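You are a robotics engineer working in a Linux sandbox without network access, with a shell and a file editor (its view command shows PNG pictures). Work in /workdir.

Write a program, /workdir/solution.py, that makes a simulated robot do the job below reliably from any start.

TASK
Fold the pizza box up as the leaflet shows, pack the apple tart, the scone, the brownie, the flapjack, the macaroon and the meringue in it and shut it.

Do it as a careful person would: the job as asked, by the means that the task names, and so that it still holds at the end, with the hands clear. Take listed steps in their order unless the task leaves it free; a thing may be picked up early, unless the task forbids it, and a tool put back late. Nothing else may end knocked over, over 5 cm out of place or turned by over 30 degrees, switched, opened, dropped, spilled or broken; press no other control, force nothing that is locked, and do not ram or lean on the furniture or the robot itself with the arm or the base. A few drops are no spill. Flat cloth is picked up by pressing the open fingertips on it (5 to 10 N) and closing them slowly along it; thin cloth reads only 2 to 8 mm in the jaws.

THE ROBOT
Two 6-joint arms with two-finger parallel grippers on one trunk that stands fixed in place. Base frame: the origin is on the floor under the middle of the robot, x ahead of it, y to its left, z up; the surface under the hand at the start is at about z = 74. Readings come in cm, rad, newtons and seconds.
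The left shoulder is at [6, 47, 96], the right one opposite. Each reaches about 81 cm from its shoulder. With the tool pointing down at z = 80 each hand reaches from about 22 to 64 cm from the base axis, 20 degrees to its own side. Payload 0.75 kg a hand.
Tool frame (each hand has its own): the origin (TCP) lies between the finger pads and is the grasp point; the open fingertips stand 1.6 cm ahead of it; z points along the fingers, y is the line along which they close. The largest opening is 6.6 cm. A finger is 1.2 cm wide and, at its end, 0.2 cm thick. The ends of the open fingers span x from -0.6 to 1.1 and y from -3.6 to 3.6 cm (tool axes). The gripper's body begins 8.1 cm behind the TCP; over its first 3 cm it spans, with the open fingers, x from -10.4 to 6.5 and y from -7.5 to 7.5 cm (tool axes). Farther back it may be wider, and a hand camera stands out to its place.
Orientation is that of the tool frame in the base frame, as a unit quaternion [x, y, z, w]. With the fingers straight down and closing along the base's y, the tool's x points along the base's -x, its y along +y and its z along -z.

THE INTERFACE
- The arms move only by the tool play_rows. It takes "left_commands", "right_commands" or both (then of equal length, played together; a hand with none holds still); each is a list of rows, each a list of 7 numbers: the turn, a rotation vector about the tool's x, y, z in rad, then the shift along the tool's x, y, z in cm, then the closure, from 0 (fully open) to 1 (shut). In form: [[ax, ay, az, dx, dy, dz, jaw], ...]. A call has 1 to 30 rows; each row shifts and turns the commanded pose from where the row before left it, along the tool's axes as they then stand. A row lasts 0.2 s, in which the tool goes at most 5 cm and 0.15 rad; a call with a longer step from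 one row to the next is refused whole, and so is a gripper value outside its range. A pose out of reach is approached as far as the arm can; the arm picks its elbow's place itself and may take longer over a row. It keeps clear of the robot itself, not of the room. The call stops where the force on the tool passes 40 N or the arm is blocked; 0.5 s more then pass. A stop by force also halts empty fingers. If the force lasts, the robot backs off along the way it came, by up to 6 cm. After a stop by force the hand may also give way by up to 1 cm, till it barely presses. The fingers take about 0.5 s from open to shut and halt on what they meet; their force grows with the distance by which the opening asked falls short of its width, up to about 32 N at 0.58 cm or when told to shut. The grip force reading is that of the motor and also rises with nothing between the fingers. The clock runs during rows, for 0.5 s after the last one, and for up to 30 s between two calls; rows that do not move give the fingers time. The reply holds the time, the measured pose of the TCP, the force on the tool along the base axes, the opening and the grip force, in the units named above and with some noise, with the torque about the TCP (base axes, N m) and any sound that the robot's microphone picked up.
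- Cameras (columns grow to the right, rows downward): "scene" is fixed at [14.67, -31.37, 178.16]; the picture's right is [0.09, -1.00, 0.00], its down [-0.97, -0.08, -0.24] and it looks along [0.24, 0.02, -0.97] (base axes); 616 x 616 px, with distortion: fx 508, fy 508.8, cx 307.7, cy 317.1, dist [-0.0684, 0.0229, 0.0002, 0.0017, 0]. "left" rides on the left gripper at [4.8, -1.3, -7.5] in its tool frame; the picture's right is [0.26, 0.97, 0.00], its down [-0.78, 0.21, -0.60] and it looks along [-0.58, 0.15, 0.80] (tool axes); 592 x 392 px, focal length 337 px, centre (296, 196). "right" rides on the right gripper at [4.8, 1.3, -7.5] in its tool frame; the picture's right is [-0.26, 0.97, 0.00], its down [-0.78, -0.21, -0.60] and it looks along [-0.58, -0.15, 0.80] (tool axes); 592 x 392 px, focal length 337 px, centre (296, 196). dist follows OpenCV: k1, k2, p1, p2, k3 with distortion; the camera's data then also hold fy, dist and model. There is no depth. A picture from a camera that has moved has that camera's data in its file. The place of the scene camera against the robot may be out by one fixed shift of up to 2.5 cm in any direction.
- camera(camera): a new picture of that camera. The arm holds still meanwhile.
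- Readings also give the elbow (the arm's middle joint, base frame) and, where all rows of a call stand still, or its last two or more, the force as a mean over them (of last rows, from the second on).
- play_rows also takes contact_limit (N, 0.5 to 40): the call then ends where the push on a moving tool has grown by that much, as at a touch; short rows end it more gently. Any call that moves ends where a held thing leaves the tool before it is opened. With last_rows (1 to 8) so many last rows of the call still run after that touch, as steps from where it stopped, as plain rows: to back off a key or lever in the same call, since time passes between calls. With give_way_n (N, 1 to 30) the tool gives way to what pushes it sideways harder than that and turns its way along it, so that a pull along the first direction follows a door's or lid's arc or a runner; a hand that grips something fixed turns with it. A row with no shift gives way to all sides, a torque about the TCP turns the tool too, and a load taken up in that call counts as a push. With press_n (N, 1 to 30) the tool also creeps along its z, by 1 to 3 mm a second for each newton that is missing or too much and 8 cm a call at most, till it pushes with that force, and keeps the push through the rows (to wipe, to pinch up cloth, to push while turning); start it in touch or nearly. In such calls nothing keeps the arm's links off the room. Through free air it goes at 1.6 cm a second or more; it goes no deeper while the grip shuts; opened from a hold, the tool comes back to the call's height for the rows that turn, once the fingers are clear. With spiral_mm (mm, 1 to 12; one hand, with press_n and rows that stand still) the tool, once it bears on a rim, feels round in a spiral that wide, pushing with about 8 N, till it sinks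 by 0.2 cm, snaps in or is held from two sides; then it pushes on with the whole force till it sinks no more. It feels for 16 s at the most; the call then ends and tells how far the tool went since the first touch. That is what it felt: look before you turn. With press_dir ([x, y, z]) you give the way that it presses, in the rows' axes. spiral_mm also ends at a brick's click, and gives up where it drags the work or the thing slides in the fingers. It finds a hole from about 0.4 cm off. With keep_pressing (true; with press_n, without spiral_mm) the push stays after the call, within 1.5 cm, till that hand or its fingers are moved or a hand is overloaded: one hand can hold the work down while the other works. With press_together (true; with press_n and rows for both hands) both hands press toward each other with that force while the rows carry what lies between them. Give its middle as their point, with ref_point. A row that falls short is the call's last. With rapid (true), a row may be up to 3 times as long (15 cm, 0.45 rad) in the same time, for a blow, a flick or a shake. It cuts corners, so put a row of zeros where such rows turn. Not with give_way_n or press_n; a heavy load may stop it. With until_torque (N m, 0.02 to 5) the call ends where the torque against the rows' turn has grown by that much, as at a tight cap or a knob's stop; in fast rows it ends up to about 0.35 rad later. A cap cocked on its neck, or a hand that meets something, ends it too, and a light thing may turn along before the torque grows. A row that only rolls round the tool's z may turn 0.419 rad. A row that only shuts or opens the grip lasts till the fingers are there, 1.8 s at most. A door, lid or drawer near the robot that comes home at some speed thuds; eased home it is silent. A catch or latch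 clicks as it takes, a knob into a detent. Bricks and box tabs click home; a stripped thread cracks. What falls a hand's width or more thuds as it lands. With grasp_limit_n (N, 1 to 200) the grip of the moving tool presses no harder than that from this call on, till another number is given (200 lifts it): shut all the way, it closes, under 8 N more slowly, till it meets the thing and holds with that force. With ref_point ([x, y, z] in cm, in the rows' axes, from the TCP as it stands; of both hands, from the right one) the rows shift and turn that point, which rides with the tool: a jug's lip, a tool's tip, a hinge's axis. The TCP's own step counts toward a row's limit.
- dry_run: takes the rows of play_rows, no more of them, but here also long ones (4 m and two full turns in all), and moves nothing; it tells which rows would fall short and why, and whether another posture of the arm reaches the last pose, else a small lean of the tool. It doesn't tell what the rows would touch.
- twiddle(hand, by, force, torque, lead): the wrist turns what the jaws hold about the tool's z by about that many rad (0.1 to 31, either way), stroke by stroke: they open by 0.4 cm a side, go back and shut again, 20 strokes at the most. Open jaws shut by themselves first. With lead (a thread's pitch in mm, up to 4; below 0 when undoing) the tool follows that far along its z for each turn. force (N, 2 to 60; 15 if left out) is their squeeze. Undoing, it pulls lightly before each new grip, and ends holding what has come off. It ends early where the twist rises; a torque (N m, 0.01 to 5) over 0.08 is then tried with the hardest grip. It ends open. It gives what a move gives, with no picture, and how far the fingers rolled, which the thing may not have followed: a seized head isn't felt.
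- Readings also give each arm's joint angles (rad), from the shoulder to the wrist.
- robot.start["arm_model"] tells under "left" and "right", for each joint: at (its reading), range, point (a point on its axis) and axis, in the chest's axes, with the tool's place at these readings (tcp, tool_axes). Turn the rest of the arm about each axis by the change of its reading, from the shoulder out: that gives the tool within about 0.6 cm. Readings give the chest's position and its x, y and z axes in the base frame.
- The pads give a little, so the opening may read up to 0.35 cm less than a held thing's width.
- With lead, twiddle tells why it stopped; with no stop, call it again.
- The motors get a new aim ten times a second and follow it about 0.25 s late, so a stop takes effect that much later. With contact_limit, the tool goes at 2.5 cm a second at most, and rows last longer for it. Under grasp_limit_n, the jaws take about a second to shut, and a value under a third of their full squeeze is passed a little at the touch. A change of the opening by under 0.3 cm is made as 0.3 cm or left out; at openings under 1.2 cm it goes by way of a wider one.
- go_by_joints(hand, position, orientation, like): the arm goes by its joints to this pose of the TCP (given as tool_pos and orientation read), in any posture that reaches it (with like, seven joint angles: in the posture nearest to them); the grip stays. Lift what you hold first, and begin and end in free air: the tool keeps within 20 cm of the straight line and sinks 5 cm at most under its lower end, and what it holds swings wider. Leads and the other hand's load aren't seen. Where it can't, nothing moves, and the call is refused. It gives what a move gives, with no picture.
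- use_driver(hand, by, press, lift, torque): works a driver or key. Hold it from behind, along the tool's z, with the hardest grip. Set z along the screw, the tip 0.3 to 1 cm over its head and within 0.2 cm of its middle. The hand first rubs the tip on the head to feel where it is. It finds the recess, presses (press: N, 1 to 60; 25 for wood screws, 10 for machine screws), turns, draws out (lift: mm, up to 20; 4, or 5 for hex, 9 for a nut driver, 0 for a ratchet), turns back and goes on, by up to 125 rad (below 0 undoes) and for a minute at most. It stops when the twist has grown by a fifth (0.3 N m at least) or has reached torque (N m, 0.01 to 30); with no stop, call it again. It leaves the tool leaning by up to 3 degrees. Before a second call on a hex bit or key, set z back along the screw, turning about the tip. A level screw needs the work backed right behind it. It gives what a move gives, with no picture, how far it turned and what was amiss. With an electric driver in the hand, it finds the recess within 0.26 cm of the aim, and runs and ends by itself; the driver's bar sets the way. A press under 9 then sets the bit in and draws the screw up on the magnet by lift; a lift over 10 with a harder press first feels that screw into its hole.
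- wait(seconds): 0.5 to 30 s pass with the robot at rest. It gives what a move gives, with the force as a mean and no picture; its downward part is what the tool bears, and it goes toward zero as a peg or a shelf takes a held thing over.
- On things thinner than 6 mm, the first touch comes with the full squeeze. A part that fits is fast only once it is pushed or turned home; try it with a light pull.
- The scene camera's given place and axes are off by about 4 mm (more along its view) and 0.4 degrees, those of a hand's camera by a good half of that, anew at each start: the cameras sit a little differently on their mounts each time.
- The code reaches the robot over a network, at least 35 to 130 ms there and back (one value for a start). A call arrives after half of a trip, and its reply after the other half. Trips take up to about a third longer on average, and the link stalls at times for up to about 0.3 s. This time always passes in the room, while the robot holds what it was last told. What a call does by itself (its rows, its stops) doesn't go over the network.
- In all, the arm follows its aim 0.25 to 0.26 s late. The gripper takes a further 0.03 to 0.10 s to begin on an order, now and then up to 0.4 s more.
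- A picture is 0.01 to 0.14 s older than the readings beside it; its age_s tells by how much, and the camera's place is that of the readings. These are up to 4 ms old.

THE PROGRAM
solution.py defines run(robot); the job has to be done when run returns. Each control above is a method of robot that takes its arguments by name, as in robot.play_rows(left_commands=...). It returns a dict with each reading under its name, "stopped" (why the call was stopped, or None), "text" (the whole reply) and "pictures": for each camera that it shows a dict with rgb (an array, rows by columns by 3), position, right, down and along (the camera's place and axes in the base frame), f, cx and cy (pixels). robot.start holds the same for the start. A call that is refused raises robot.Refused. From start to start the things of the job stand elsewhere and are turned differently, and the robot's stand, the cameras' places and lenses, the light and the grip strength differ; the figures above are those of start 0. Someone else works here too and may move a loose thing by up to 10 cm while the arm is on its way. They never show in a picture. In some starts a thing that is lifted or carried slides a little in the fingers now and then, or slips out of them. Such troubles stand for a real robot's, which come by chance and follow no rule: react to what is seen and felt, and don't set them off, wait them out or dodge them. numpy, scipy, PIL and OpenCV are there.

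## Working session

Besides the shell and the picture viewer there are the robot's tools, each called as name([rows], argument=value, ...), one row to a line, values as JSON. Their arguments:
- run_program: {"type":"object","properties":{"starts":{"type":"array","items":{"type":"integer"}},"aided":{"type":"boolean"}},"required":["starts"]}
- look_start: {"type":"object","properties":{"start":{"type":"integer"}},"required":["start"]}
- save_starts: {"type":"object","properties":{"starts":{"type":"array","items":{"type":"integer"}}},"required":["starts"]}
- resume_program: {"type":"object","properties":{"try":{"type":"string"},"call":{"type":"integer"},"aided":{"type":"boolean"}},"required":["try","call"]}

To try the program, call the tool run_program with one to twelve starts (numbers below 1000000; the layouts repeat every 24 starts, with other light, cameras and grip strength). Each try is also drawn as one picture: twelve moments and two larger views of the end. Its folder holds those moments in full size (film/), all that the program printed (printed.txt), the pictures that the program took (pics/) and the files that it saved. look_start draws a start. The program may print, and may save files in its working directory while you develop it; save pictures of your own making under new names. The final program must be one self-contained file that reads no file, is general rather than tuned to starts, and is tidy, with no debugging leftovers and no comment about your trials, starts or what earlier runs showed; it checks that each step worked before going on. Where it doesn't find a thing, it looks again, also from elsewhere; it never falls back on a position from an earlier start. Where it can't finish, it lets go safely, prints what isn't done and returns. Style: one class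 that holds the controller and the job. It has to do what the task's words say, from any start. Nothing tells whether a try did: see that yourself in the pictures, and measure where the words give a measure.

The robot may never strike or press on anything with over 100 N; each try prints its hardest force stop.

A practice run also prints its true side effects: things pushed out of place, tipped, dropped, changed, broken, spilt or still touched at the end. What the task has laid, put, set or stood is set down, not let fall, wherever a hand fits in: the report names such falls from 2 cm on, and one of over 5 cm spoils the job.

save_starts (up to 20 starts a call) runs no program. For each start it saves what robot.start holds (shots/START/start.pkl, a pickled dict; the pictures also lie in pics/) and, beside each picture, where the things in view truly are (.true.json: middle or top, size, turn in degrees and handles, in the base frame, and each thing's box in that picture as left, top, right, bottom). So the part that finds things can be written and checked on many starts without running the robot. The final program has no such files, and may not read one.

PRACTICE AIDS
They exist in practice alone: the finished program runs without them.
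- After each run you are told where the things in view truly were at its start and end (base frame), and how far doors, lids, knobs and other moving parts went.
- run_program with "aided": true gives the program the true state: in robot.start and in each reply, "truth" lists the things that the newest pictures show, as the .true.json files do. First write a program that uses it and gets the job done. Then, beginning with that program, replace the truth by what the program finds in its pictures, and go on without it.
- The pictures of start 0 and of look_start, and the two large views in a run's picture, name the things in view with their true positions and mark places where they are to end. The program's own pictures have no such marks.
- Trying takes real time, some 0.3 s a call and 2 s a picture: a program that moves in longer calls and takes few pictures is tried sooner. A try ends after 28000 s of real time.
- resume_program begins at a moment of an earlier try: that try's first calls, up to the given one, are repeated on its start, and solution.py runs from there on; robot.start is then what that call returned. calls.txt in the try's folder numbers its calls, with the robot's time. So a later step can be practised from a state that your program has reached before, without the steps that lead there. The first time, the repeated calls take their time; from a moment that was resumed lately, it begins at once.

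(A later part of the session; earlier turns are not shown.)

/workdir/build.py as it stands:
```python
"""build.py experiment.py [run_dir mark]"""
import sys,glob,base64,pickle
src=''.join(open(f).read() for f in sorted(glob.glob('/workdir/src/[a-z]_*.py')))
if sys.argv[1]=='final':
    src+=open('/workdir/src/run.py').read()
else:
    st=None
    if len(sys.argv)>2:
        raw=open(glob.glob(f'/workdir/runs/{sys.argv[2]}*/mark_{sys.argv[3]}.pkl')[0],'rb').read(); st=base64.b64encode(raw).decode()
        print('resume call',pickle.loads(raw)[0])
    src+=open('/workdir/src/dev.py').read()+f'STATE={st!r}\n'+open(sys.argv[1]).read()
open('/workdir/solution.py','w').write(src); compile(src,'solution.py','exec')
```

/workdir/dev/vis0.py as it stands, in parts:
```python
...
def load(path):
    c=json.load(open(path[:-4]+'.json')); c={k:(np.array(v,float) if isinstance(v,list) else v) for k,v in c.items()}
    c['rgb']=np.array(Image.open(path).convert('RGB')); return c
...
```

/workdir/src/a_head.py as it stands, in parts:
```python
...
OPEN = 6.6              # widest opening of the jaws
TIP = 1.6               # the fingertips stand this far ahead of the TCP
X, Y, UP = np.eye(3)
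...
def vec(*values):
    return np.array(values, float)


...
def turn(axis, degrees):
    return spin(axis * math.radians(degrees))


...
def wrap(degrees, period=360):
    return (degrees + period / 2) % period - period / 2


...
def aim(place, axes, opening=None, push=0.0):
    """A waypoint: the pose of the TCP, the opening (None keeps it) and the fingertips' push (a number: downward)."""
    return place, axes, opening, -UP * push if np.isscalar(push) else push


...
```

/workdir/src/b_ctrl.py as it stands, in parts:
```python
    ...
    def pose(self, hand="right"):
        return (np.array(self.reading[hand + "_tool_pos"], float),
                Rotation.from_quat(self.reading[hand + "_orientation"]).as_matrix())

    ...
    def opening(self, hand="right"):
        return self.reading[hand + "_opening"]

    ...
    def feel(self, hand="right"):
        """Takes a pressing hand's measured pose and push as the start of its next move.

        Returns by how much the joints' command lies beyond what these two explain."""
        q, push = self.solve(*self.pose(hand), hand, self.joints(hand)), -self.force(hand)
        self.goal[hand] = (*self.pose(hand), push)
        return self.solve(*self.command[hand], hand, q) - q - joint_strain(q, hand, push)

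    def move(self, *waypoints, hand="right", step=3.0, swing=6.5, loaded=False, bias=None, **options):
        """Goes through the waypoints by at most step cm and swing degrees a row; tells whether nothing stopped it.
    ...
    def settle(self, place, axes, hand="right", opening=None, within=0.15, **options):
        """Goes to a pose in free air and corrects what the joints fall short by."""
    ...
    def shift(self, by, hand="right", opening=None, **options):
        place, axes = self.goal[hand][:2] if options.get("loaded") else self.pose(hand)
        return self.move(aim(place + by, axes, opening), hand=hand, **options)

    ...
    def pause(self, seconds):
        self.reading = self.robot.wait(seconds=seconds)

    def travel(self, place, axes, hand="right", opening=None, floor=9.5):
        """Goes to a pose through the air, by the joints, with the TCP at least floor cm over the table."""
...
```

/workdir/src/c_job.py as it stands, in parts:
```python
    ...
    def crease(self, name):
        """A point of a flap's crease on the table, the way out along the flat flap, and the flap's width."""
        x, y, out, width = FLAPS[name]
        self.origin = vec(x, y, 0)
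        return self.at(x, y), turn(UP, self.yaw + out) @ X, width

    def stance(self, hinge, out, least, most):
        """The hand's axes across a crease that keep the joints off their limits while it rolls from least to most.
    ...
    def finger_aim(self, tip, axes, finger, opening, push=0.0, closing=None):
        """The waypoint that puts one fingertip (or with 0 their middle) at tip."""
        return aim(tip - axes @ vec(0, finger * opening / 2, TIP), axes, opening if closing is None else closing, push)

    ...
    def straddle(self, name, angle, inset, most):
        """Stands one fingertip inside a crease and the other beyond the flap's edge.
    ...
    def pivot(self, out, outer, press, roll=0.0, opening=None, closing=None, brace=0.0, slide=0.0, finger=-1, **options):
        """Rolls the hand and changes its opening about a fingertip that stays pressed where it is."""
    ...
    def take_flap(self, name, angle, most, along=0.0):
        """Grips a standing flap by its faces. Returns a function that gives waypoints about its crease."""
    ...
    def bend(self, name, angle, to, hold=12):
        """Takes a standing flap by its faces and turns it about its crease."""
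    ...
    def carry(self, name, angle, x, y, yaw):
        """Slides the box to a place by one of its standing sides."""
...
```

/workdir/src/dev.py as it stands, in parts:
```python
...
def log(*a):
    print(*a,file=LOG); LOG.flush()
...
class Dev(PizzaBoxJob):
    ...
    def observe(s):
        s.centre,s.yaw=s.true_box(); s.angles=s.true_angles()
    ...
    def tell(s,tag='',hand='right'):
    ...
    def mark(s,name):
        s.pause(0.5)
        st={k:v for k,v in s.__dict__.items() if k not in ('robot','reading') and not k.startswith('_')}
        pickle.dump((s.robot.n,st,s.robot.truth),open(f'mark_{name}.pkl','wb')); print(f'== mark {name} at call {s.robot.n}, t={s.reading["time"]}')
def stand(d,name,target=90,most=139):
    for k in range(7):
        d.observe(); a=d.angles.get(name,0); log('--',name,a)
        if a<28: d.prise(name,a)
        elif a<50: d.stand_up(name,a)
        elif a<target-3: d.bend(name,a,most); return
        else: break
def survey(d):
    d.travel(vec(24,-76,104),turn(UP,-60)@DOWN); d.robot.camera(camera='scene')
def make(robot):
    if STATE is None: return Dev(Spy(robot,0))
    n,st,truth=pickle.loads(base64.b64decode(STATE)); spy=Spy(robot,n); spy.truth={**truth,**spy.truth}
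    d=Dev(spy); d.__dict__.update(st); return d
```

```bash
cd /workdir; cat src/c_job.py src/dev.py tmp/e.py
```

```text
    def __init__(self, robot):
        self.robot = robot
        self.start_arms()

    # ---------------------------------------------------------------- folding

    def at(self, x, y, z=0.0):
        return self.centre + turn(UP, self.yaw) @ vec(x, y, z)

    def crease(self, name):
        """A point of a flap's crease on the table, the way out along the flat flap, and the flap's width."""
        x, y, out, width = FLAPS[name]
        self.origin = vec(x, y, 0)
        return self.at(x, y), turn(UP, self.yaw + out) @ X, width

    def stance(self, hinge, out, least, most):
        """The hand's axes across a crease that keep the joints off their limits while it rolls from least to most.

        Also tells which finger is the outer one, how far the tip's corner hangs down and how far the roll can go."""
        axis, best = np.cross(out, UP), None
        for lean in (0, 8, -8, 16, -16, 24, -24):
            for outer in (1, -1):
                axes = turn(out, lean) @ np.column_stack([np.cross(UP, outer * out), outer * out, -UP])
                q, worst, reached = None, 0.25, least
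                for roll in np.linspace(least, most, 16):
                    rolled = turn(axis, roll) @ axes
                    q = inverse_kinematics(hinge + 2 * rolled[:, 1] * outer - 0.5 * rolled[:, 2], rolled, "right", q)
                    if joint_margin(q) < 0.08:
                        break
                    worst, reached = min(worst, joint_margin(q), abs(q[4]) - 0.08), roll
                score = reached / 50 + worst - abs(lean) * 1e-3
                if best is None or score > best[0]:
                    best = score, axes, outer, max(0.6 * axes[2, 0], -1.1 * axes[2, 0]), reached
        return best[1:]

    def finger_aim(self, tip, axes, finger, opening, push=0.0, closing=None):
        """The waypoint that puts one fingertip (or with 0 their middle) at tip."""
        return aim(tip - axes @ vec(0, finger * opening / 2, TIP), axes, opening if closing is None else closing, push)

    def persist(self, *waypoints, **options):
        """A loaded move that goes on where it is cut short only because the card has shifted in the jaws."""
        if self.move(*waypoints, loaded=True, **options):
            return True
        if "left the tool" not in (self.reading["stopped"] or ""):
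            return False
        place, axes = self.pose()
        gaps = [np.linalg.norm(w[0] - place) + 5 * np.linalg.norm(rotvec(axes.T @ w[1])) for w in waypoints]
        return self.move(*waypoints[int(np.argmin(gaps)):], loaded=True, **options)

    def straddle(self, name, angle, inset, most):
        """Stands one fingertip inside a crease and the other beyond the flap's edge.

        Returns the way out, which finger is the outer one, the opening that meets the edge and the reachable roll."""
        hinge, out, width = self.crease(name)
        axes, outer, heel, most = self.stance(hinge, out, -3, most)
        edge = width * cosd(angle) + CARD / 2 * sind(angle)
        inset = min(inset, OPEN - 0.5 - edge)
        wide, axes = min(OPEN, inset + edge + 1.0), turn(np.cross(out, UP), -2.3 if angle < 14 else 0) @ axes
        tip = hinge - out * inset + UP * (CARD + heel)
        above = self.finger_aim(tip + UP * (width * sind(angle) + 0.6), axes, -outer, wide)
        self.travel(above[0] + UP, axes, opening=wide)
        self.settle(*above[:2], within=0.12)
        self.move(self.finger_aim(tip + 0.4 * UP, axes, -outer, wide), self.finger_aim(tip, axes, -outer, wide, 5), step=0.8)
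        self.tell('down')
        return out, outer, inset + edge, most

    def pivot(self, out, outer, press, roll=0.0, opening=None, closing=None, brace=0.0, slide=0.0, finger=-1, **options):
        """Rolls the hand and changes its opening about a fingertip that stays pressed where it is."""
        self.feel()
        (place, axes), now = self.pose(), self.opening()
        toe = vec(0.6 * -np.sign(axes[2, 0]) * min(1, abs(axes[2, 0]) * 10), 0, 0)
        tip = place + axes @ (toe + vec(0, finger * outer * now / 2, TIP))
        to, start, push = now if opening is None else opening, self.goal["right"][2], -UP * press - out * brace
        count = math.ceil(max(abs(roll) / 4, abs(to - now) / 0.4, 1))
        way = []
        for part in np.arange(1, count + 1) / count:
            rolled, wide = turn(np.cross(out, UP), roll * part) @ axes, now + (to - now) * part
            goal = self.finger_aim(tip + out * slide * part - rolled @ toe, rolled, finger * outer, wide,
                                   start + (push - start) * min(1, 2 * part if count > 1 else 1), closing)
            way.append(goal if opening is not None or closing is not None else aim(*goal[:2], None, goal[3]))
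        return self.persist(*way, **options)

    def bearing(self, out):
        """How far out from the TCP (cm) the table's push on the fingertips acts."""
        force, moment = self.force(), np.array(self.reading["right_moment"])
        return (100 * moment @ np.cross(out, UP) - TIP * force @ out) / max(force[2], 5.0)

    def level_tips(self, out, outer):
        """Rolls the hand until the inner tip bears the push and the outer one only just clears the table."""
        self.pivot(out, outer, 14)
        self.tell(f'level {self.bearing(out):.1f}')
        limit = -0.3 * self.opening()
        for _ in range(8):
            if self.bearing(out) > limit:
                break
            self.pivot(out, outer, 14, roll=-0.9, finger=0)
            self.tell(f'level- {self.bearing(out):.1f}')
        for _ in range(10):
            if self.bearing(out) < limit:
                break
            self.pivot(out, outer, 14, roll=0.7, finger=0)
            self.tell(f'level+ {self.bearing(out):.1f}')

    def prise(self, name, angle):
        """Lifts a flat or low flap by pinching its edge and rolling the hand, which leaves it standing higher."""
        out, outer, reach, most = self.straddle(name, angle, 1.7, 22 if angle < 3.5 else 52)
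        if angle < 14:
            self.level_tips(out, outer)
        self.pivot(out, outer, 22, opening=reach + 0.1)
        self.tell('near')
        self.pivot(out, outer, 24, closing=reach - 1.2, brace=5, grasp_limit_n=14)
        self.tell('pinch')
        steps = math.ceil(most / 12)
        for _ in range(steps):
            self.pivot(out, outer, 23, roll=(most + 2) / steps, closing=self.opening() - 1.0, brace=6)
            self.tell('rolled')
            if self.reading["right_gripper_force"] < 6:
                break
        else:
            self.pause(4)
        self.pivot(out, outer, 3, opening=min(OPEN, self.opening() + 1.0), grasp_limit_n=200)
        self.shift(4 * UP, step=1.5)
        self.tell('off')

    def stand_up(self, name, angle):
        """Closes the jaws on a half-raised flap, which stands it up."""
        out, outer, reach, most = self.straddle(name, angle, 0.75, 18)
        self.pivot(out, outer, 10, opening=0.4, slide=0.5)
        self.tell('closed')
        self.pivot(out, outer, 3, roll=most, closing=0)
        self.tell('rolled')
        self.pause(8)
        self.pivot(out, outer, 3, roll=-most, closing=0)
        self.pivot(out, outer, 0, opening=3.5)
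        self.shift(6 * UP, step=1.5)
        self.tell('off')

    def take_flap(self, name, angle, most, along=0.0):
        """Grips a standing flap by its faces. Returns a function that gives waypoints about its crease."""
        hinge, out, width = self.crease(name)
        axis = np.cross(out, UP)
        hinge = hinge + UP * CARD / 2 + turn(UP, self.yaw) @ Y * along
        first = max(angle, 78)
        axes, outer, heel, most = self.stance(hinge, out, first - 90, most - 90)
        grip = 2.1 if angle > 64 else 1.7

        def holding(fold, opening, radius=grip):
            rolled = turn(axis, fold - 90)
            return self.finger_aim(hinge + rolled @ UP * (radius + heel), rolled @ axes, 0, opening)

        off = out * 3.2 * sind(first - angle)
        above, astride = holding(first, 5, width + 1), holding(first, 5)
        self.travel(above[0] + off, above[1], opening=5)
        self.move(aim(astride[0] + off, astride[1]), step=1.5)
        self.tell('astride')
        self.persist(holding(first, 2.5), holding(first, 0), holding(first, 0), grasp_limit_n=200)
        self.tell('gripped')
        return holding, first, most + 90

    def bend(self, name, angle, to, hold=12):
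        """Takes a standing flap by its faces and turns it about its crease."""
        holding, first, to = self.take_flap(name, angle, to)
        self.persist(*(holding(fold, 0) for fold in np.linspace(first, to, 14)[1:]))
        self.tell(f'bent {to}')
        self.pause(hold)
        self.tell('held')
        rest = 0.68 * (to - 14)
        self.persist(*(holding(fold, 0) for fold in np.linspace(to, rest, 12)[1:]))
        self.move(holding(rest, 3), holding(rest, 3), holding(rest, 3, 6.5), loaded=True, step=1.5)
        self.tell('off')

    def carry(self, name, angle, x, y, yaw):
        """Slides the box to a place by one of its standing sides."""
        holding, first, _ = self.take_flap(name, angle, 90, along=4.0)
        place, axes = holding(first, 0)[:2]
        change, goal, way = wrap(yaw - self.yaw), vec(x, y, TABLE), []
        for part in np.linspace(0, 1, 5)[1:]:
            turned = turn(UP, change * part)
            way.append(aim(self.centre + (goal - self.centre) * part + turned @ (place - self.centre), turned @ axes, 0))
        self.persist(*way, step=1.0, swing=2.5)
        self.tell('carried')
        self.move(aim(*way[-1][:2], 4), aim(*way[-1][:2], 4), aim(way[-1][0] + 5 * UP, way[-1][1], 4), loaded=True, step=1.5)
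        self.tell('off')

    def fold_ear(self, name, angle, to, hold=10):
        """Takes an ear by its faces and swings it in about its upright crease."""
        side, end = (1 if "right" in name else -1), (1 if "back" in name else -1)
        self.origin = vec(9.65 * side, 9.82 * end, 0)
        lean = self.angles["right side" if side > 0 else "left side"]
        box = turn(UP, self.yaw)
        up = box @ vec(side * cosd(lean), 0, sind(lean))
        hinge, along = self.at(9.65 * side, 9.82 * end, CARD / 2), box @ Y * end

        def holding(fold, opening, finger, height=2.2):
            reach = turn(up, fold * side * end) @ along
            axes = np.column_stack([finger * reach, np.cross(-up, finger * reach), -up])
            return self.finger_aim(hinge + reach * 3.3 + up * height, axes, 0, opening)

        def margin(finger):
            return min(joint_margin(inverse_kinematics(*holding(f, 0, finger)[:2], "right", near)) for f in folds
                       for near in [inverse_kinematics(*holding((angle + to) / 2, 0, finger)[:2], "right")])

        folds = np.linspace(angle, to, 24)
        finger = max((1, -1), key=margin)
        print('   finger', finger, margin(1), margin(-1))
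        self.travel(*holding(angle, 3, finger, 6)[:2], opening=3)
        self.move(holding(angle, 3, finger), step=1.5)
        self.tell('astride')
        self.grip(0, grasp_limit_n=200)
        self.tell('gripped')
        for chunk in np.array_split(folds[1:], 4):
            self.persist(*(holding(f, 0, finger) for f in chunk))
            self.tell(f'ear {chunk[-1]:.0f}')
        self.pause(hold)
        rest = 0.68 * (to - 14)
        self.persist(*(holding(f, 0, finger) for f in np.linspace(to, rest, 10)[1:]))
        self.tell('back')
        self.move(holding(rest, 2.5, finger), holding(rest, 2.5, finger), holding(rest, 2.5, finger, 6.5), loaded=True, step=1.5)
        self.tell('off')


# ======================================================= development harness
import pickle, base64, time
np.set_printoptions(precision=2, suppress=True, linewidth=220)
LOG=open('log.txt','w')
def log(*a):
    print(*a,file=LOG); LOG.flush()
class Spy:
    def __init__(s, robot, n):
        s.r=robot; s.start=robot.start; s.Refused=robot.Refused; s.n=n; s.truth={}; s.fresh=[]; s.note(robot.start)
    def note(s, r):
        if r.get('truth'):
            s.fresh=[t['name'] for t in r['truth']]
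            for t in r['truth']: s.truth[t['name']]=t
        return r
    def __getattr__(s, k):
        def f(**kw):
            r=getattr(s.r,k)(**kw); s.n+=1
            if r.get('stopped'): log(f'  [{s.n}] STOP', r['stopped'].replace('stopped in ','').replace(' (right hand)','')[:70])
            for l in r['text'].split('\n'):
                if 'out of reach' in l or 'sound' in l or 'hear' in l or 'click' in l or 'thud' in l: log(f'  [{s.n}] !!', l[:200])
            return s.note(r)
        return f
SHORT={'right side':'Rs','left side':'Ls','front wall':'Fw','wall top':'Wt','inner wall':'Iw','right front ear':'Rfe','left front ear':'Lfe','right back ear':'Rbe','left back ear':'Lbe','back wall':'Bw','lid':'Lid','right lid wing':'Rw','left lid wing':'Lw','lid flap':'Fl'}
class Dev(PizzaBoxJob):
    def true_box(s):
        T=s.robot.truth; b=T['pizza box']; c=vec(*b['centre'][:2],TABLE); yaw=b['yaw']
        P={'right side':(9.65,0),'left side':(-9.65,0),'front wall':(0,-10.17),'back wall':(0,10.16)}
        pr=[(vec(*P[k],0),vec(*T['pizza box '+k]['pivot'][:2],TABLE)) for k in P if 'pizza box '+k in s.robot.fresh]+[(vec(0,0,0),c)]
        if len(pr)>2:
            a=np.array([p[0] for p in pr]); w=np.array([p[1] for p in pr]); a0,w0=a.mean(0),w.mean(0); a=a-a0; w=w-w0
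            yaw=math.degrees(math.atan2((a[:,0]*w[:,1]-a[:,1]*w[:,0]).sum(),(a[:,:2]*w[:,:2]).sum())); c=w0-turn(UP,yaw)@a0
        return c,yaw
    def observe(s):
        s.centre,s.yaw=s.true_box(); s.angles=s.true_angles()
    def true_angles(s): return {k[10:]:t['now'] for k,t in s.robot.truth.items() if 'now' in t}
    def tell(s,tag='',hand='right'):
        origin=getattr(s,'origin',None)
        p,R=s.pose(hand); o=s.opening(hand); txt=''
        if s.robot.truth:
            c,yaw=s.true_box(); B=turn(UP,yaw); b=s.robot.truth['pizza box']
            tips=[B.T@(p+R@vec(0,k*o/2,TIP)-c)-(0 if origin is None else origin) for k in (-1,1)]
            txt=f"tips {tips[0]}{tips[1]} box {c[0]:.1f},{c[1]:.1f},{yaw%360:.1f}"+(f" z{b['centre'][2]} t{b['tilt']}" if b['tilt'] or b['centre'][2]>74.2 else '')+' '+' '.join(f"{SHORT[k]}={v:.0f}" for k,v in s.true_angles().items() if abs(v)>1.5 and 'pizza box '+k in s.robot.fresh)
        r=s.reading
        log(f"{s.robot.n} {tag}: op {o:.2f}/{r[hand+'_gripper_force']:.0f} F {np.round(r[hand+'_wrist_force']).astype(int)} M {np.array(r[hand+'_moment'])} {txt}")
    def mark(s,name):
        s.pause(0.5)
        st={k:v for k,v in s.__dict__.items() if k not in ('robot','reading') and not k.startswith('_')}
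        pickle.dump((s.robot.n,st,s.robot.truth),open(f'mark_{name}.pkl','wb')); print(f'== mark {name} at call {s.robot.n}, t={s.reading["time"]}')
def stand(d,name,target=90,most=139):
    for k in range(7):
        d.observe(); a=d.angles.get(name,0); log('--',name,a)
        if a<28: d.prise(name,a)
        elif a<50: d.stand_up(name,a)
        elif a<target-3: d.bend(name,a,most); return
        else: break
def survey(d):
    d.travel(vec(24,-76,104),turn(UP,-60)@DOWN); d.robot.camera(camera='scene')
def make(robot):
    if STATE is None: return Dev(Spy(robot,0))
    n,st,truth=pickle.loads(base64.b64decode(STATE)); spy=Spy(robot,n); spy.truth={**truth,**spy.truth}
    d=Dev(spy); d.__dict__.update(st); return d
def pivot(d,out,finger,push,roll=0.0,closing=None,shrink=0.0,slide=0.0,gain=0.7,rate=2.5,**options):
    bias=d.feel(); place,axes,now=d.goal['right']; o=d.opening()
    tip=place+axes@vec(0,finger*o/2,TIP); count=math.ceil(max(abs(roll)/rate,1)); way=[]
    for part in np.arange(1,count+1)/count:
        g=d.finger_aim(tip+out*slide*part,turn(np.cross(out,UP),roll*part)@axes,finger,o-shrink*part,now+(push-now)*gain*min(1,2*part))
        way.append(aim(g[0],g[1],closing,g[3]))
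    return d.move(*way,way[-1],way[-1],loaded=True,bias=bias,swing=8,**options)
def prise2(d,name,press=26,limit=16,total=46,tag=''):
    hinge,out,width=d.crease(name); axis=np.cross(out,UP)
    axes,outer,heel,most=d.stance(hinge,out,-8,total)
    if most<total-1: log('   skip',name,most); return None
    wide=min(OPEN,width+2.0); edge=hinge+out*width+UP*heel
    log('--',name,'heel',heel)
    def on_outer(dx,dz,push=0): return d.finger_aim(edge+out*dx+UP*dz,turn(axis,-7)@axes,outer,wide,push)
    above=on_outer(0.7,0.8)
    d.travel(above[0]+UP,above[1],opening=wide); d.settle(*above[:2])
    d.move(on_outer(0.7,0.1),step=0.5)
    for k in range(4):
        if d.force()[2]>2.5: break
        pivot(d,out,outer,-UP*5,gain=1)
    d.tell(' touch')
    pivot(d,out,outer,-UP*3-out*2.5,slide=-1.0,gain=1); d.tell(' slid')
    push=-UP*press-out*0.42*press
    pivot(d,out,outer,push,gain=0.85); d.tell(' pressed')
    for k in range(14):
        b=d.bearing(out)/wide
        if b<0.25: break
        pivot(d,out,outer,push,roll=0.7)
        d.tell(f' lev {math.degrees(math.asin(outer*d.pose()[1][2,1])):.1f} b {d.bearing(out)/wide:.2f}')
    pivot(d,out,-outer,push,closing=width-0.3,grasp_limit_n=7); d.tell(' pinch')
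    shut=d.opening()-0.8
    pivot(d,out,-outer,push,closing=shut,grasp_limit_n=limit); d.tell(f' firm b {d.bearing(out)/wide:.2f}')
    def slip(tag):
        p,R=d.pose(); o=d.opening(); z=(p+R@vec(0,outer*o/2,TIP))[2]-74; zi=(p+R@vec(0,-outer*o/2,TIP))[2]-74; a=d.true_angles()[name]
        log(f'   {tag} phi {a:.1f} theta {math.degrees(math.asin(outer*R[2,1])):.1f} z {z:.2f} zi {zi:.2f} slip {z-zi+0.3-width*sind(a):.2f} op {o:.2f}/{d.reading["right_gripper_force"]:.0f} F {np.round(d.force())} M {d.reading["right_moment"]}')
    slip('')
    for k in range(12):
        pivot(d,out,-outer,push,roll=1.5); slip('')
        if d.reading['right_gripper_force']<3: break
        if k==3: d.pause(5); slip('paused')
        if d.true_angles()[name]>15.5: break
    ok=d.reading['right_gripper_force']>5
    pivot(d,out,-outer,np.zeros(3),closing=min(OPEN,d.opening()+1.5),gain=1,grasp_limit_n=200)
    d.shift(4*UP,step=1.5); d.tell(' off')
    d.observe()
    txt=f'RESULT {tag} {name}: ok={ok} press {press} limit {limit} rest {d.angles.get(name)}'; log(txt); print(txt)
    return d.angles.get(name)>4
def run(robot):
    d=make(robot); survey(d); d.observe()
    for name in ('right side','right lid wing'):
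        for k,(p,l) in enumerate([(26,7),(26,13),(29,20)]):
            d.observe()
            h=d.crease(name)[0]
            if h[0]<29: print('   near',name); break
            try: r=prise2(d,name,p,l,tag=f'try{k}')
            except Unfinished as e: print('   unreachable',name); break
            if r is None or r: break
```

View /workdir/tmp/leaf.png

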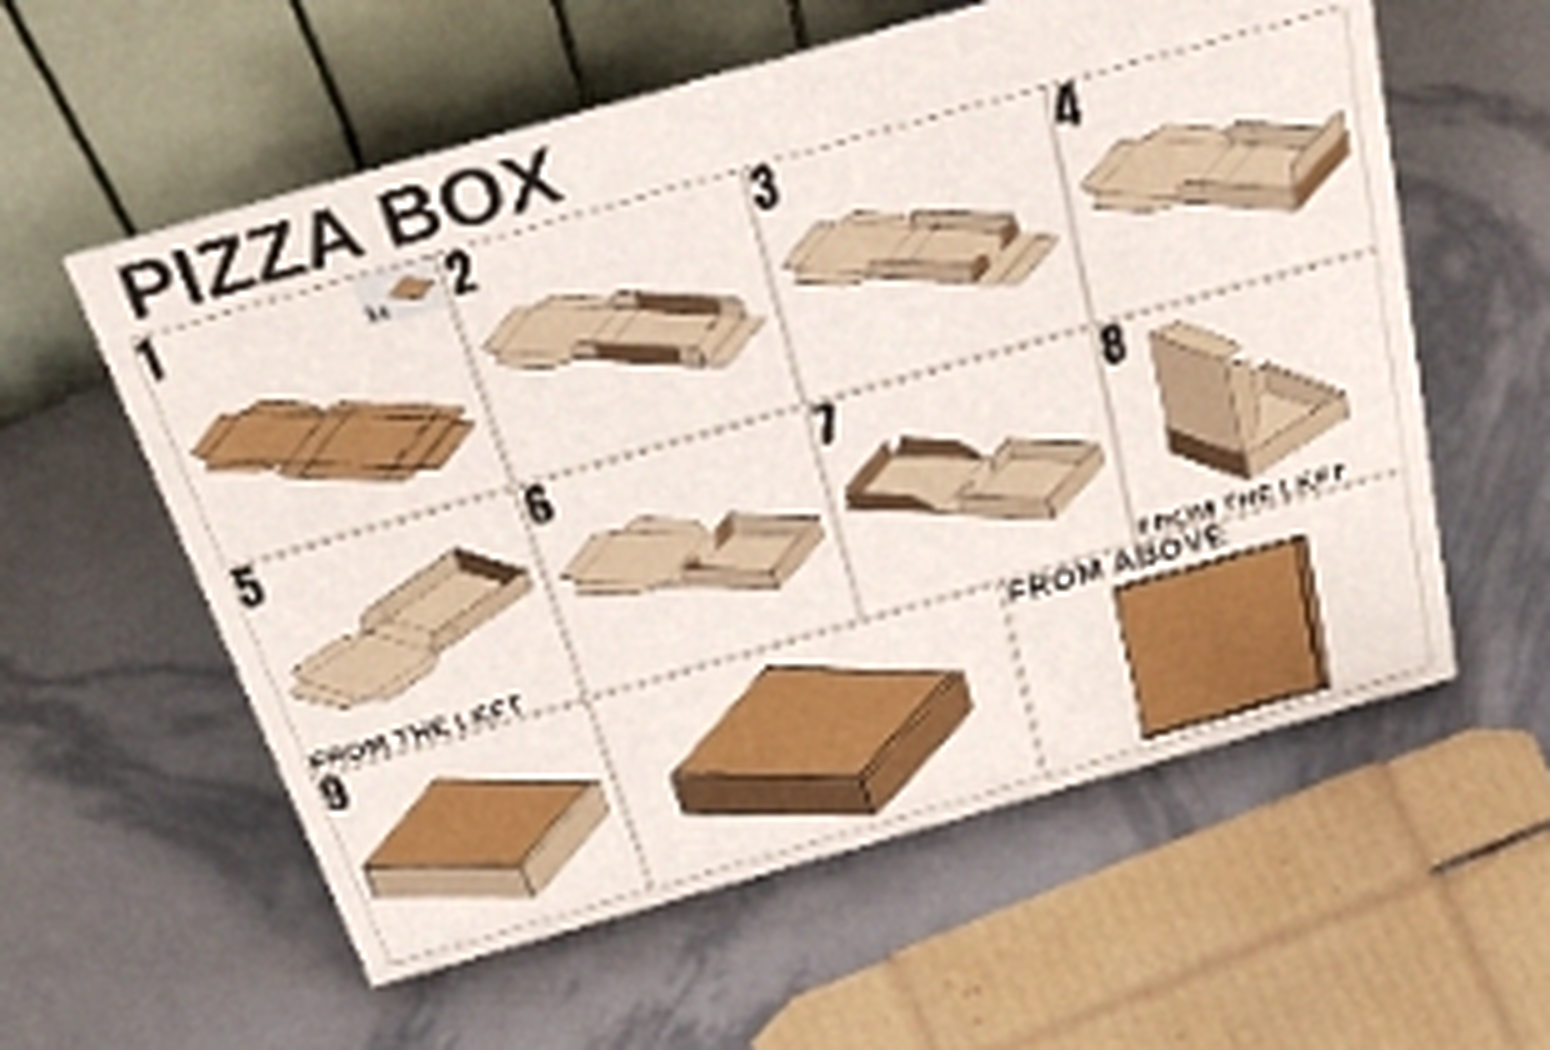

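View /workdir/start0/pics/000_scene.png

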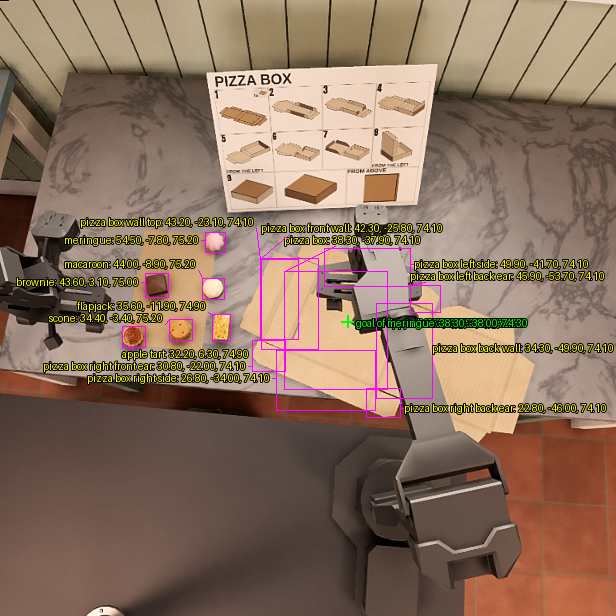

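```bash
cd /workdir; ls runs; python3 -c "
import json
t=json.load(open('shots/9/pics/000_scene.true.json'))
for x in (t if isinstance(t,list) else t['things']): print(x)
"; cat runs/021_start9/log.txt | tail -60; cat dev/vis0.py dev/mont.py
```

```text
003_start4
004_start5
005_start9
006_start9
007_start9
008_start9
009_start9
010_start9
011_start9
012_start9
013_start9
014_start9
015_start16
015_start4
015_start9
016_start0
017_start0
018_start4
019_start9
020_start9
021_start9
022_start9
023_start16
023_start4
023_start9
024_start16
025_start16
026_start16
027_start16
028_start16
029_start16
{'name': 'pizza box', 'centre': [51.5, -33.4, 74.1], 'size': [19.3, 20.3, 0.3], 'yaw': 176.0, 'tilt': 0, 'foot_top_z': [74.0, 74.3], 'box': [236, 175, 380, 311]}
{'name': 'apple tart', 'centre': [40.4, 6.2, 74.9], 'size': [4.6, 4.6, 1.8], 'yaw': -104.0, 'tilt': 0, 'foot_top_z': [74.0, 75.8], 'box': [121, 380, 147, 406]}
{'name': 'pizza box inside', 'top': [51.5, -33.5, 74.3], 'size': [16.6, 16.6], 'yaw': 176.0}
{'name': 'scone', 'centre': [38.5, -1.5, 75.2], 'size': [4.3, 4.3, 2.5], 'yaw': -29.0, 'tilt': 0, 'foot_top_z': [74.0, 76.5], 'box': [166, 370, 192, 396]}
{'name': 'brownie', 'centre': [49.2, 6.7, 75.0], 'size': [4.0, 4.0, 2.1], 'yaw': -88.0, 'tilt': 0, 'foot_top_z': [74.0, 76.1], 'box': [96, 334, 127, 365]}
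{'name': 'flapjack', 'centre': [49.5, 0.7, 74.9], 'size': [5.2, 3.0, 1.9], 'yaw': -17.0, 'tilt': 0, 'foot_top_z': [74.0, 75.9], 'box': [130, 317, 153, 350]}
{'name': 'macaroon', 'centre': [58.0, 3.3, 75.2], 'size': [4.2, 4.2, 2.5], 'yaw': -73.0, 'tilt': 0, 'foot_top_z': [74.0, 76.5], 'box': [97, 286, 123, 310]}
{'name': 'meringue', 'centre': [53.5, -8.6, 75.2], 'size': [4.2, 4.2, 2.5], 'yaw': -98.0, 'tilt': 0, 'foot_top_z': [74.0, 76.5], 'box': [168, 278, 192, 303]}
{'name': 'folded green t-shirt', 'centre': [45.6, 86.1, 77.0], 'size': [18.0, 19.9, 2.0], 'yaw': -89.0, 'tilt': 0, 'foot_top_z': [75.8, 78.3]}
{'name': 'folded blue t-shirt', 'centre': [46.1, 86.6, 75.0], 'size': [18.0, 19.9, 2.0], 'yaw': -91.0, 'tilt': 0, 'foot_top_z': [73.7, 76.2]}
{'name': 'pizza box right front ear', 'centre': [40.2, -19.8, 74.1], 'handles': [[40.8, -17.6, 74.1]], 'moves': 'turns', 'axis': [1.0, -0.07, 0.0], 'pivot': [40.0, -22.8, 74.1], 'now': -0.0, 'shut_open': [90.0, 0.0]}
{'name': 'pizza box right side', 'centre': [39.4, -32.6, 74.1], 'moves': 'turns', 'axis': [0.07, 1.0, 0.0], 'pivot': [41.9, -32.7, 74.1], 'now': 0.0, 'shut_open': [90.0, 0.0], 'box': [278, 268, 390, 326]}
{'name': 'pizza box wall top', 'centre': [52.6, -17.9, 74.1], 'moves': 'turns', 'axis': [1.0, -0.07, 0.0], 'pivot': [52.5, -18.2, 74.1], 'now': -0.0, 'shut_open': [90.0, 0.0], 'box': [208, 227, 225, 261]}
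{'name': 'pizza box inner wall', 'centre': [52.7, -15.1, 74.1], 'handles': [[52.9, -13.4, 74.1]], 'moves': 'turns', 'axis': [1.0, -0.07, 0.0], 'pivot': [52.6, -17.6, 74.1], 'now': 0.0, 'shut_open': [90.0, 0.0], 'box': [185, 229, 231, 330]}
{'name': 'pizza box front wall', 'centre': [52.4, -20.7, 74.1], 'moves': 'turns', 'axis': [1.0, -0.07, 0.0], 'pivot': [52.2, -23.2, 74.1], 'now': -0.0, 'shut_open': [90.0, 0.0], 'box': [210, 215, 277, 315]}
{'name': 'pizza box right back ear', 'centre': [38.6, -45.2, 74.1], 'handles': [[38.8, -47.3, 74.1]], 'moves': 'turns', 'axis': [-1.0, 0.07, 0.0], 'pivot': [38.7, -42.4, 74.1], 'now': 0.0, 'shut_open': [90.0, 0.0], 'box': [379, 258, 416, 292]}
import numpy as np, cv2, json
from PIL import Image
def load(path):
    c=json.load(open(path[:-4]+'.json')); c={k:(np.array(v,float) if isinstance(v,list) else v) for k,v in c.items()}
    c['rgb']=np.array(Image.open(path).convert('RGB')); return c
def project(c,P):
    d=np.asarray(P,float)-c['position']
    z=d@c['along']; x=d@c['right']/z; y=d@c['down']/z
    if 'dist' in c:
        k1,k2,p1,p2,k3=c['dist']; r=x*x+y*y; g=1+r*(k1+r*(k2+r*k3))
        x,y=x*g+2*p1*x*y+p2*(r+2*x*x),y*g+p1*(r+2*y*y)+2*p2*x*y
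    return np.stack([c['f']*x+c['cx'],c.get('fy',c['f'])*y+c['cy']],-1)
def rect(c,ctr,yaw,xr,yr,s,z=74.3):
    a=np.radians(yaw); ex=np.array([np.cos(a),np.sin(a),0]); ey=np.array([-np.sin(a),np.cos(a),0])
    Y,X=np.meshgrid(np.arange(yr[0],yr[1],1/s),np.arange(xr[0],xr[1],1/s))
    P=np.array([ctr[0],ctr[1],z])+X[...,None]*ex+Y[...,None]*ey
    uv=project(c,P).astype(np.float32)
    return cv2.remap(c['rgb'],uv[...,0],uv[...,1],cv2.INTER_CUBIC)
import sys
from PIL import Image, ImageDraw
out=sys.argv[1]; cols=int(sys.argv[2]); sc=float(sys.argv[3]); fs=sys.argv[4:]
ims=[Image.open(f).convert('RGB') for f in fs]
ims=[i.resize((int(i.width*sc),int(i.height*sc)),Image.LANCZOS) for i in ims]
w=max(i.width for i in ims);h=max(i.height for i in ims)
M=Image.new('RGB',(w*cols,h*((len(ims)+cols-1)//cols)))
for k,i in enumerate(ims):
    ImageDraw.Draw(i).text((3,3),fs[k].split('/')[-1],fill=(255,0,0))
    M.paste(i,((k%cols)*w,(k//cols)*h))
M.save(out)cat: runs/021_start9/log.txt: No such file or directory
```

```bash
cd /workdir; cp -r src tmp/src_old1; python3 - <<'EOF'
import re
s=open('src/c_job.py').read()
a=s.index('    def pivot('); b=s.index('    def take_flap(')
new='''    def pivot(self, out, finger, push, roll=0.0, opening=None, closing=None, slide=0.0, gain=0.7, rate=2.5, **options):
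        """Rolls the hand and changes its opening about a fingertip that presses with the given push.

        With closing the jaws are told to close without the hand making up for it."""
        bias, now = self.feel(), self.opening()
        place, axes, felt = self.goal["right"]
        tip, to = place + axes @ vec(0, finger * now / 2, TIP), now if opening is None else opening
        count, way = math.ceil(max(abs(roll) / rate, abs(to - now) / 0.4, 1)), []
        for part in np.arange(1, count + 1) / count:
            goal = self.finger_aim(tip + out * slide * part, turn(np.cross(out, UP), roll * part) @ axes, finger,
                                   now + (to - now) * part, felt + (push - felt) * gain * min(1, 2 * part))
            way.append(aim(*goal[:2], closing if opening is None else goal[2], goal[3]))
        return self.move(*way, way[-1], way[-1], loaded=True, bias=bias, swing=8, **options)

    def bearing(self, out):
        """Where the table's push on the fingertips acts: from -0.5 at the inner tip to 0.5 at the outer one."""
        force, moment = self.force(), np.array(self.reading["right_moment"])
        return (100 * moment @ np.cross(out, UP) - TIP * force @ out) / max(force[2], 5.0) / self.opening()

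    def prise(self, name, press=28, pinch=19):
        """Lifts a flat flap by pinching its edge and rolling the hand, which leaves it standing at a slant."""
        hinge, out, width = self.crease(name)
        axes, outer, heel, most = self.stance(hinge, out, -8, 40)
        wide, edge = min(OPEN, width + 2.0), hinge + out * width + UP * heel
        axes, push = turn(np.cross(out, UP), -7) @ axes, -press * (UP + 0.42 * out)
        above = self.finger_aim(edge + 0.7 * out + 0.8 * UP, axes, outer, wide)
        self.travel(above[0] + UP, axes, opening=wide)
        self.settle(*above[:2])
        self.shift(-0.7 * UP, step=0.5)
        for _ in range(4):
            if self.force()[2] > 2.5:
                break
            self.pivot(out, outer, -5 * UP, gain=1)
        self.tell('touch')
        self.pivot(out, outer, -3 * UP - 2.5 * out, slide=-1.0, gain=1)
        self.tell('slid')
        self.pivot(out, outer, push, gain=0.85)
        for _ in range(14):
            if self.bearing(out) < 0.25:
                break
            self.pivot(out, outer, push, roll=0.7)
        self.tell(f'level {math.degrees(math.asin(outer*self.pose()[1][2,1])):.1f} b {self.bearing(out):.2f}')
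        self.pivot(out, -outer, push, closing=width - 0.3, grasp_limit_n=7)
        self.pivot(out, -outer, push, closing=self.opening() - 0.8, grasp_limit_n=pinch)
        self.tell(f'pinch b {self.bearing(out):.2f}')
        rolled = -2
        for roll in (1.5, 1.5, 2, 2, 3, 3, 4, 5, 6, 7, 7):
            if rolled + roll > most or self.reading["right_gripper_force"] < 3:
                break
            rolled += roll
            self.pivot(out, -outer, push * min(1, 1.4 - rolled / 50), roll=roll, closing=self.opening() - 0.8)
            self.tell(f'rolled {rolled}')
        self.let_go(out, -outer)

    def let_go(self, out, finger):
        """Opens the jaws a little, takes the push off the fingertip and lifts the hand."""
        self.pivot(out, finger, -self.force() / 2, closing=min(OPEN, self.opening() + 1.0))
        self.shift(4 * UP, step=1.0, grasp_limit_n=200)
        self.tell('off')

    def stand_up(self, name, angle):
        """Closes the jaws on a half-raised flap, which stands it up."""
        out, outer, reach, most = self.straddle(name, angle, 1.0, 18)
        self.pivot(out, -outer, -12 * UP)
        self.pivot(out, -outer, -12 * UP, opening=2.5)
        self.tell('half')
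        self.pivot(out, -outer, -8 * UP, opening=0.4, slide=0.6)
        self.tell('closed')
        self.pivot(out, -outer, -3 * UP, roll=most, closing=0, rate=5)
        self.tell('rolled')
        self.pause(2)
        self.pivot(out, -outer, -3 * UP, roll=-most, closing=0, rate=5)
        self.pivot(out, -outer, 0 * UP, opening=3.5)
        self.shift(6 * UP, step=1.5)
        self.tell('off')

'''
open('src/c_job.py','w').write(s[:a]+new+s[b:])
d=open('src/dev.py').read()
a=d.index('def stand('); b=d.index('def survey')
d=d[:a]+'''def stand(d,name,target=90,most=139):
    for k in range(7):
        d.observe(); a=d.angles.get(name,0); log('--',name,a)
        if a<14: d.prise(name)
        elif a<50: d.stand_up(name,a)
        elif a<target-3: d.bend(name,a,most); break
        else: break
    d.observe(); print(name,'stands at',d.angles.get(name),'after',k+1)
def place(d,name):
    d.observe()
    if np.linalg.norm(d.centre[:2]-(43,-43))>2 or abs(wrap(d.yaw-180))>4: d.carry(name,d.angles[name],43,-43,180); d.observe()
'''+d[b:]
open('src/dev.py','w').write(d)
EOF
cat > tmp/e.py <<'EOF'
def run(robot):
    d=make(robot); survey(d); d.observe()
    first,second=('right side','left side') if d.centre[0]>43 else ('left side','right side')
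    stand(d,first); place(d,first); d.mark('one')
    stand(d,second); place(d,'right side'); d.mark('sides')
    survey(d)
EOF
python3 build.py tmp/e.py
```

```text
(no output)
```

run_program(starts=[9], aided=true)

```text
start 9: the program ran to its end; ended at 396 s after 218 calls; force stops 1, the hardest at 45 N; side effects: none; picture: runs/030_start9/film.png
truly, at the start (base frame, cm): pizza box middle [51.5, -33.4, 74.1], turned 176.0 degrees; apple tart middle [40.4, 6.2, 74.9], turned -104.0 degrees; pizza box inside top [51.5, -33.5, 74.3], turned 176.0 degrees; scone middle [38.5, -1.5, 75.2], turned -29.0 degrees; brownie middle [49.2, 6.7, 75.0], turned -88.0 degrees; flapjack middle [49.5, 0.7, 74.9], turned -17.0 degrees; macaroon middle [58.0, 3.3, 75.2], turned -73.0 degrees; meringue middle [53.5, -8.6, 75.2], turned -98.0 degrees; folded green t-shirt middle [45.6, 86.1, 77.0], turned -89.0 degrees; folded blue t-shirt middle [46.1, 86.6, 75.0], turned -91.0 degrees; pizza box right front ear middle [40.2, -19.8, 74.1], turned to -0.0 degrees (shut 90.0, open 0.0); pizza box right side middle [39.4, -32.6, 74.1], turned to 0.0 degrees (shut 90.0, open 0.0); pizza box wall top middle [52.6, -17.9, 74.1], turned to -0.0 degrees (shut 90.0, open 0.0); pizza box inner wall middle [52.7, -15.1, 74.1], turned to 0.0 degrees (shut 90.0, open 0.0); pizza box front wall middle [52.4, -20.7, 74.1], turned to -0.0 degrees (shut 90.0, open 0.0); pizza box right back ear middle [38.6, -45.2, 74.1], turned to 0.0 degrees (shut 90.0, open 0.0)
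truly, at the end (base frame, cm): pizza box middle [44.8, -42.4, 74.2], turned -174.0 degrees; apple tart middle [40.4, 6.2, 74.9], turned -104.0 degrees; pizza box inside top [44.8, -42.5, 74.3], turned -174.0 degrees; scone middle [38.5, -1.5, 75.2], turned -29.0 degrees; brownie middle [49.2, 6.7, 75.0], turned -88.0 degrees; flapjack middle [49.5, 0.7, 74.9], turned -17.0 degrees; macaroon middle [58.0, 3.3, 75.2], turned -73.0 degrees; meringue middle [53.5, -8.6, 75.2], turned -98.0 degrees; folded green t-shirt middle [45.6, 86.1, 77.0], turned -89.0 degrees; folded blue t-shirt middle [46.1, 86.6, 75.0], turned -91.0 degrees; pizza box right lid wing middle [36.4, -68.6, 74.2], turned to 0.2 degrees (shut 90.0, open 0.0); pizza box right back ear middle [34.7, -56.2, 75.7], turned to -0.0 degrees (shut 90.0, open 0.0); pizza box lid flap middle [48.8, -78.7, 74.2], turned to 0.0 degrees (shut 90.0, open 0.0); pizza box lid middle [47.5, -67.1, 74.1], turned to 0.0 degrees (shut 90.0, open 0.0); pizza box back wall middle [46.2, -55.0, 74.2], turned to -0.0 degrees (shut 90.0, open 0.0); pizza box right side middle [33.3, -43.6, 75.7], turned to 38.7 degrees (shut 90.0, open 0.0)
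truly, parts that move: pizza box right front ear turns from 90 (shut) to 0 (open) degrees: -0 at the start, -0.1 to -0 on the way, -0.1 at the end; pizza box right side turns from 90 (shut) to 0 (open) degrees: 0 at the start, 0 to 75.2 on the way, 38.7 at the end; pizza box wall top turns from 90 (shut) to 0 (open) degrees: -0 at the start, -0.1 to -0 on the way, -0 at the end; pizza box inner wall turns from 90 (shut) to 0 (open) degrees: 0 at the start, -0.1 to 0 on the way, 0 at the end; pizza box front wall turns from 90 (shut) to 0 (open) degrees: -0 at the start, -0 to 0.3 on the way, -0 at the end; pizza box right back ear turns from 90 (shut) to 0 (open) degrees: 0 at the start, 0 to 0 on the way, -0 at the end; pizza box right lid wing turns from 90 (shut) to 0 (open) degrees: 0 at the start, 0 to 0.2 on the way, 0.2 at the end; pizza box lid flap turns from 90 (shut) to 0 (open) degrees: 0 at the start, 0 to 0 on the way, 0 at the end
right side stands at 34.0 after 7
== mark one at call 122, t=221.0
left side stands at 82.3 after 5
== mark sides at call 216, t=392.6
```

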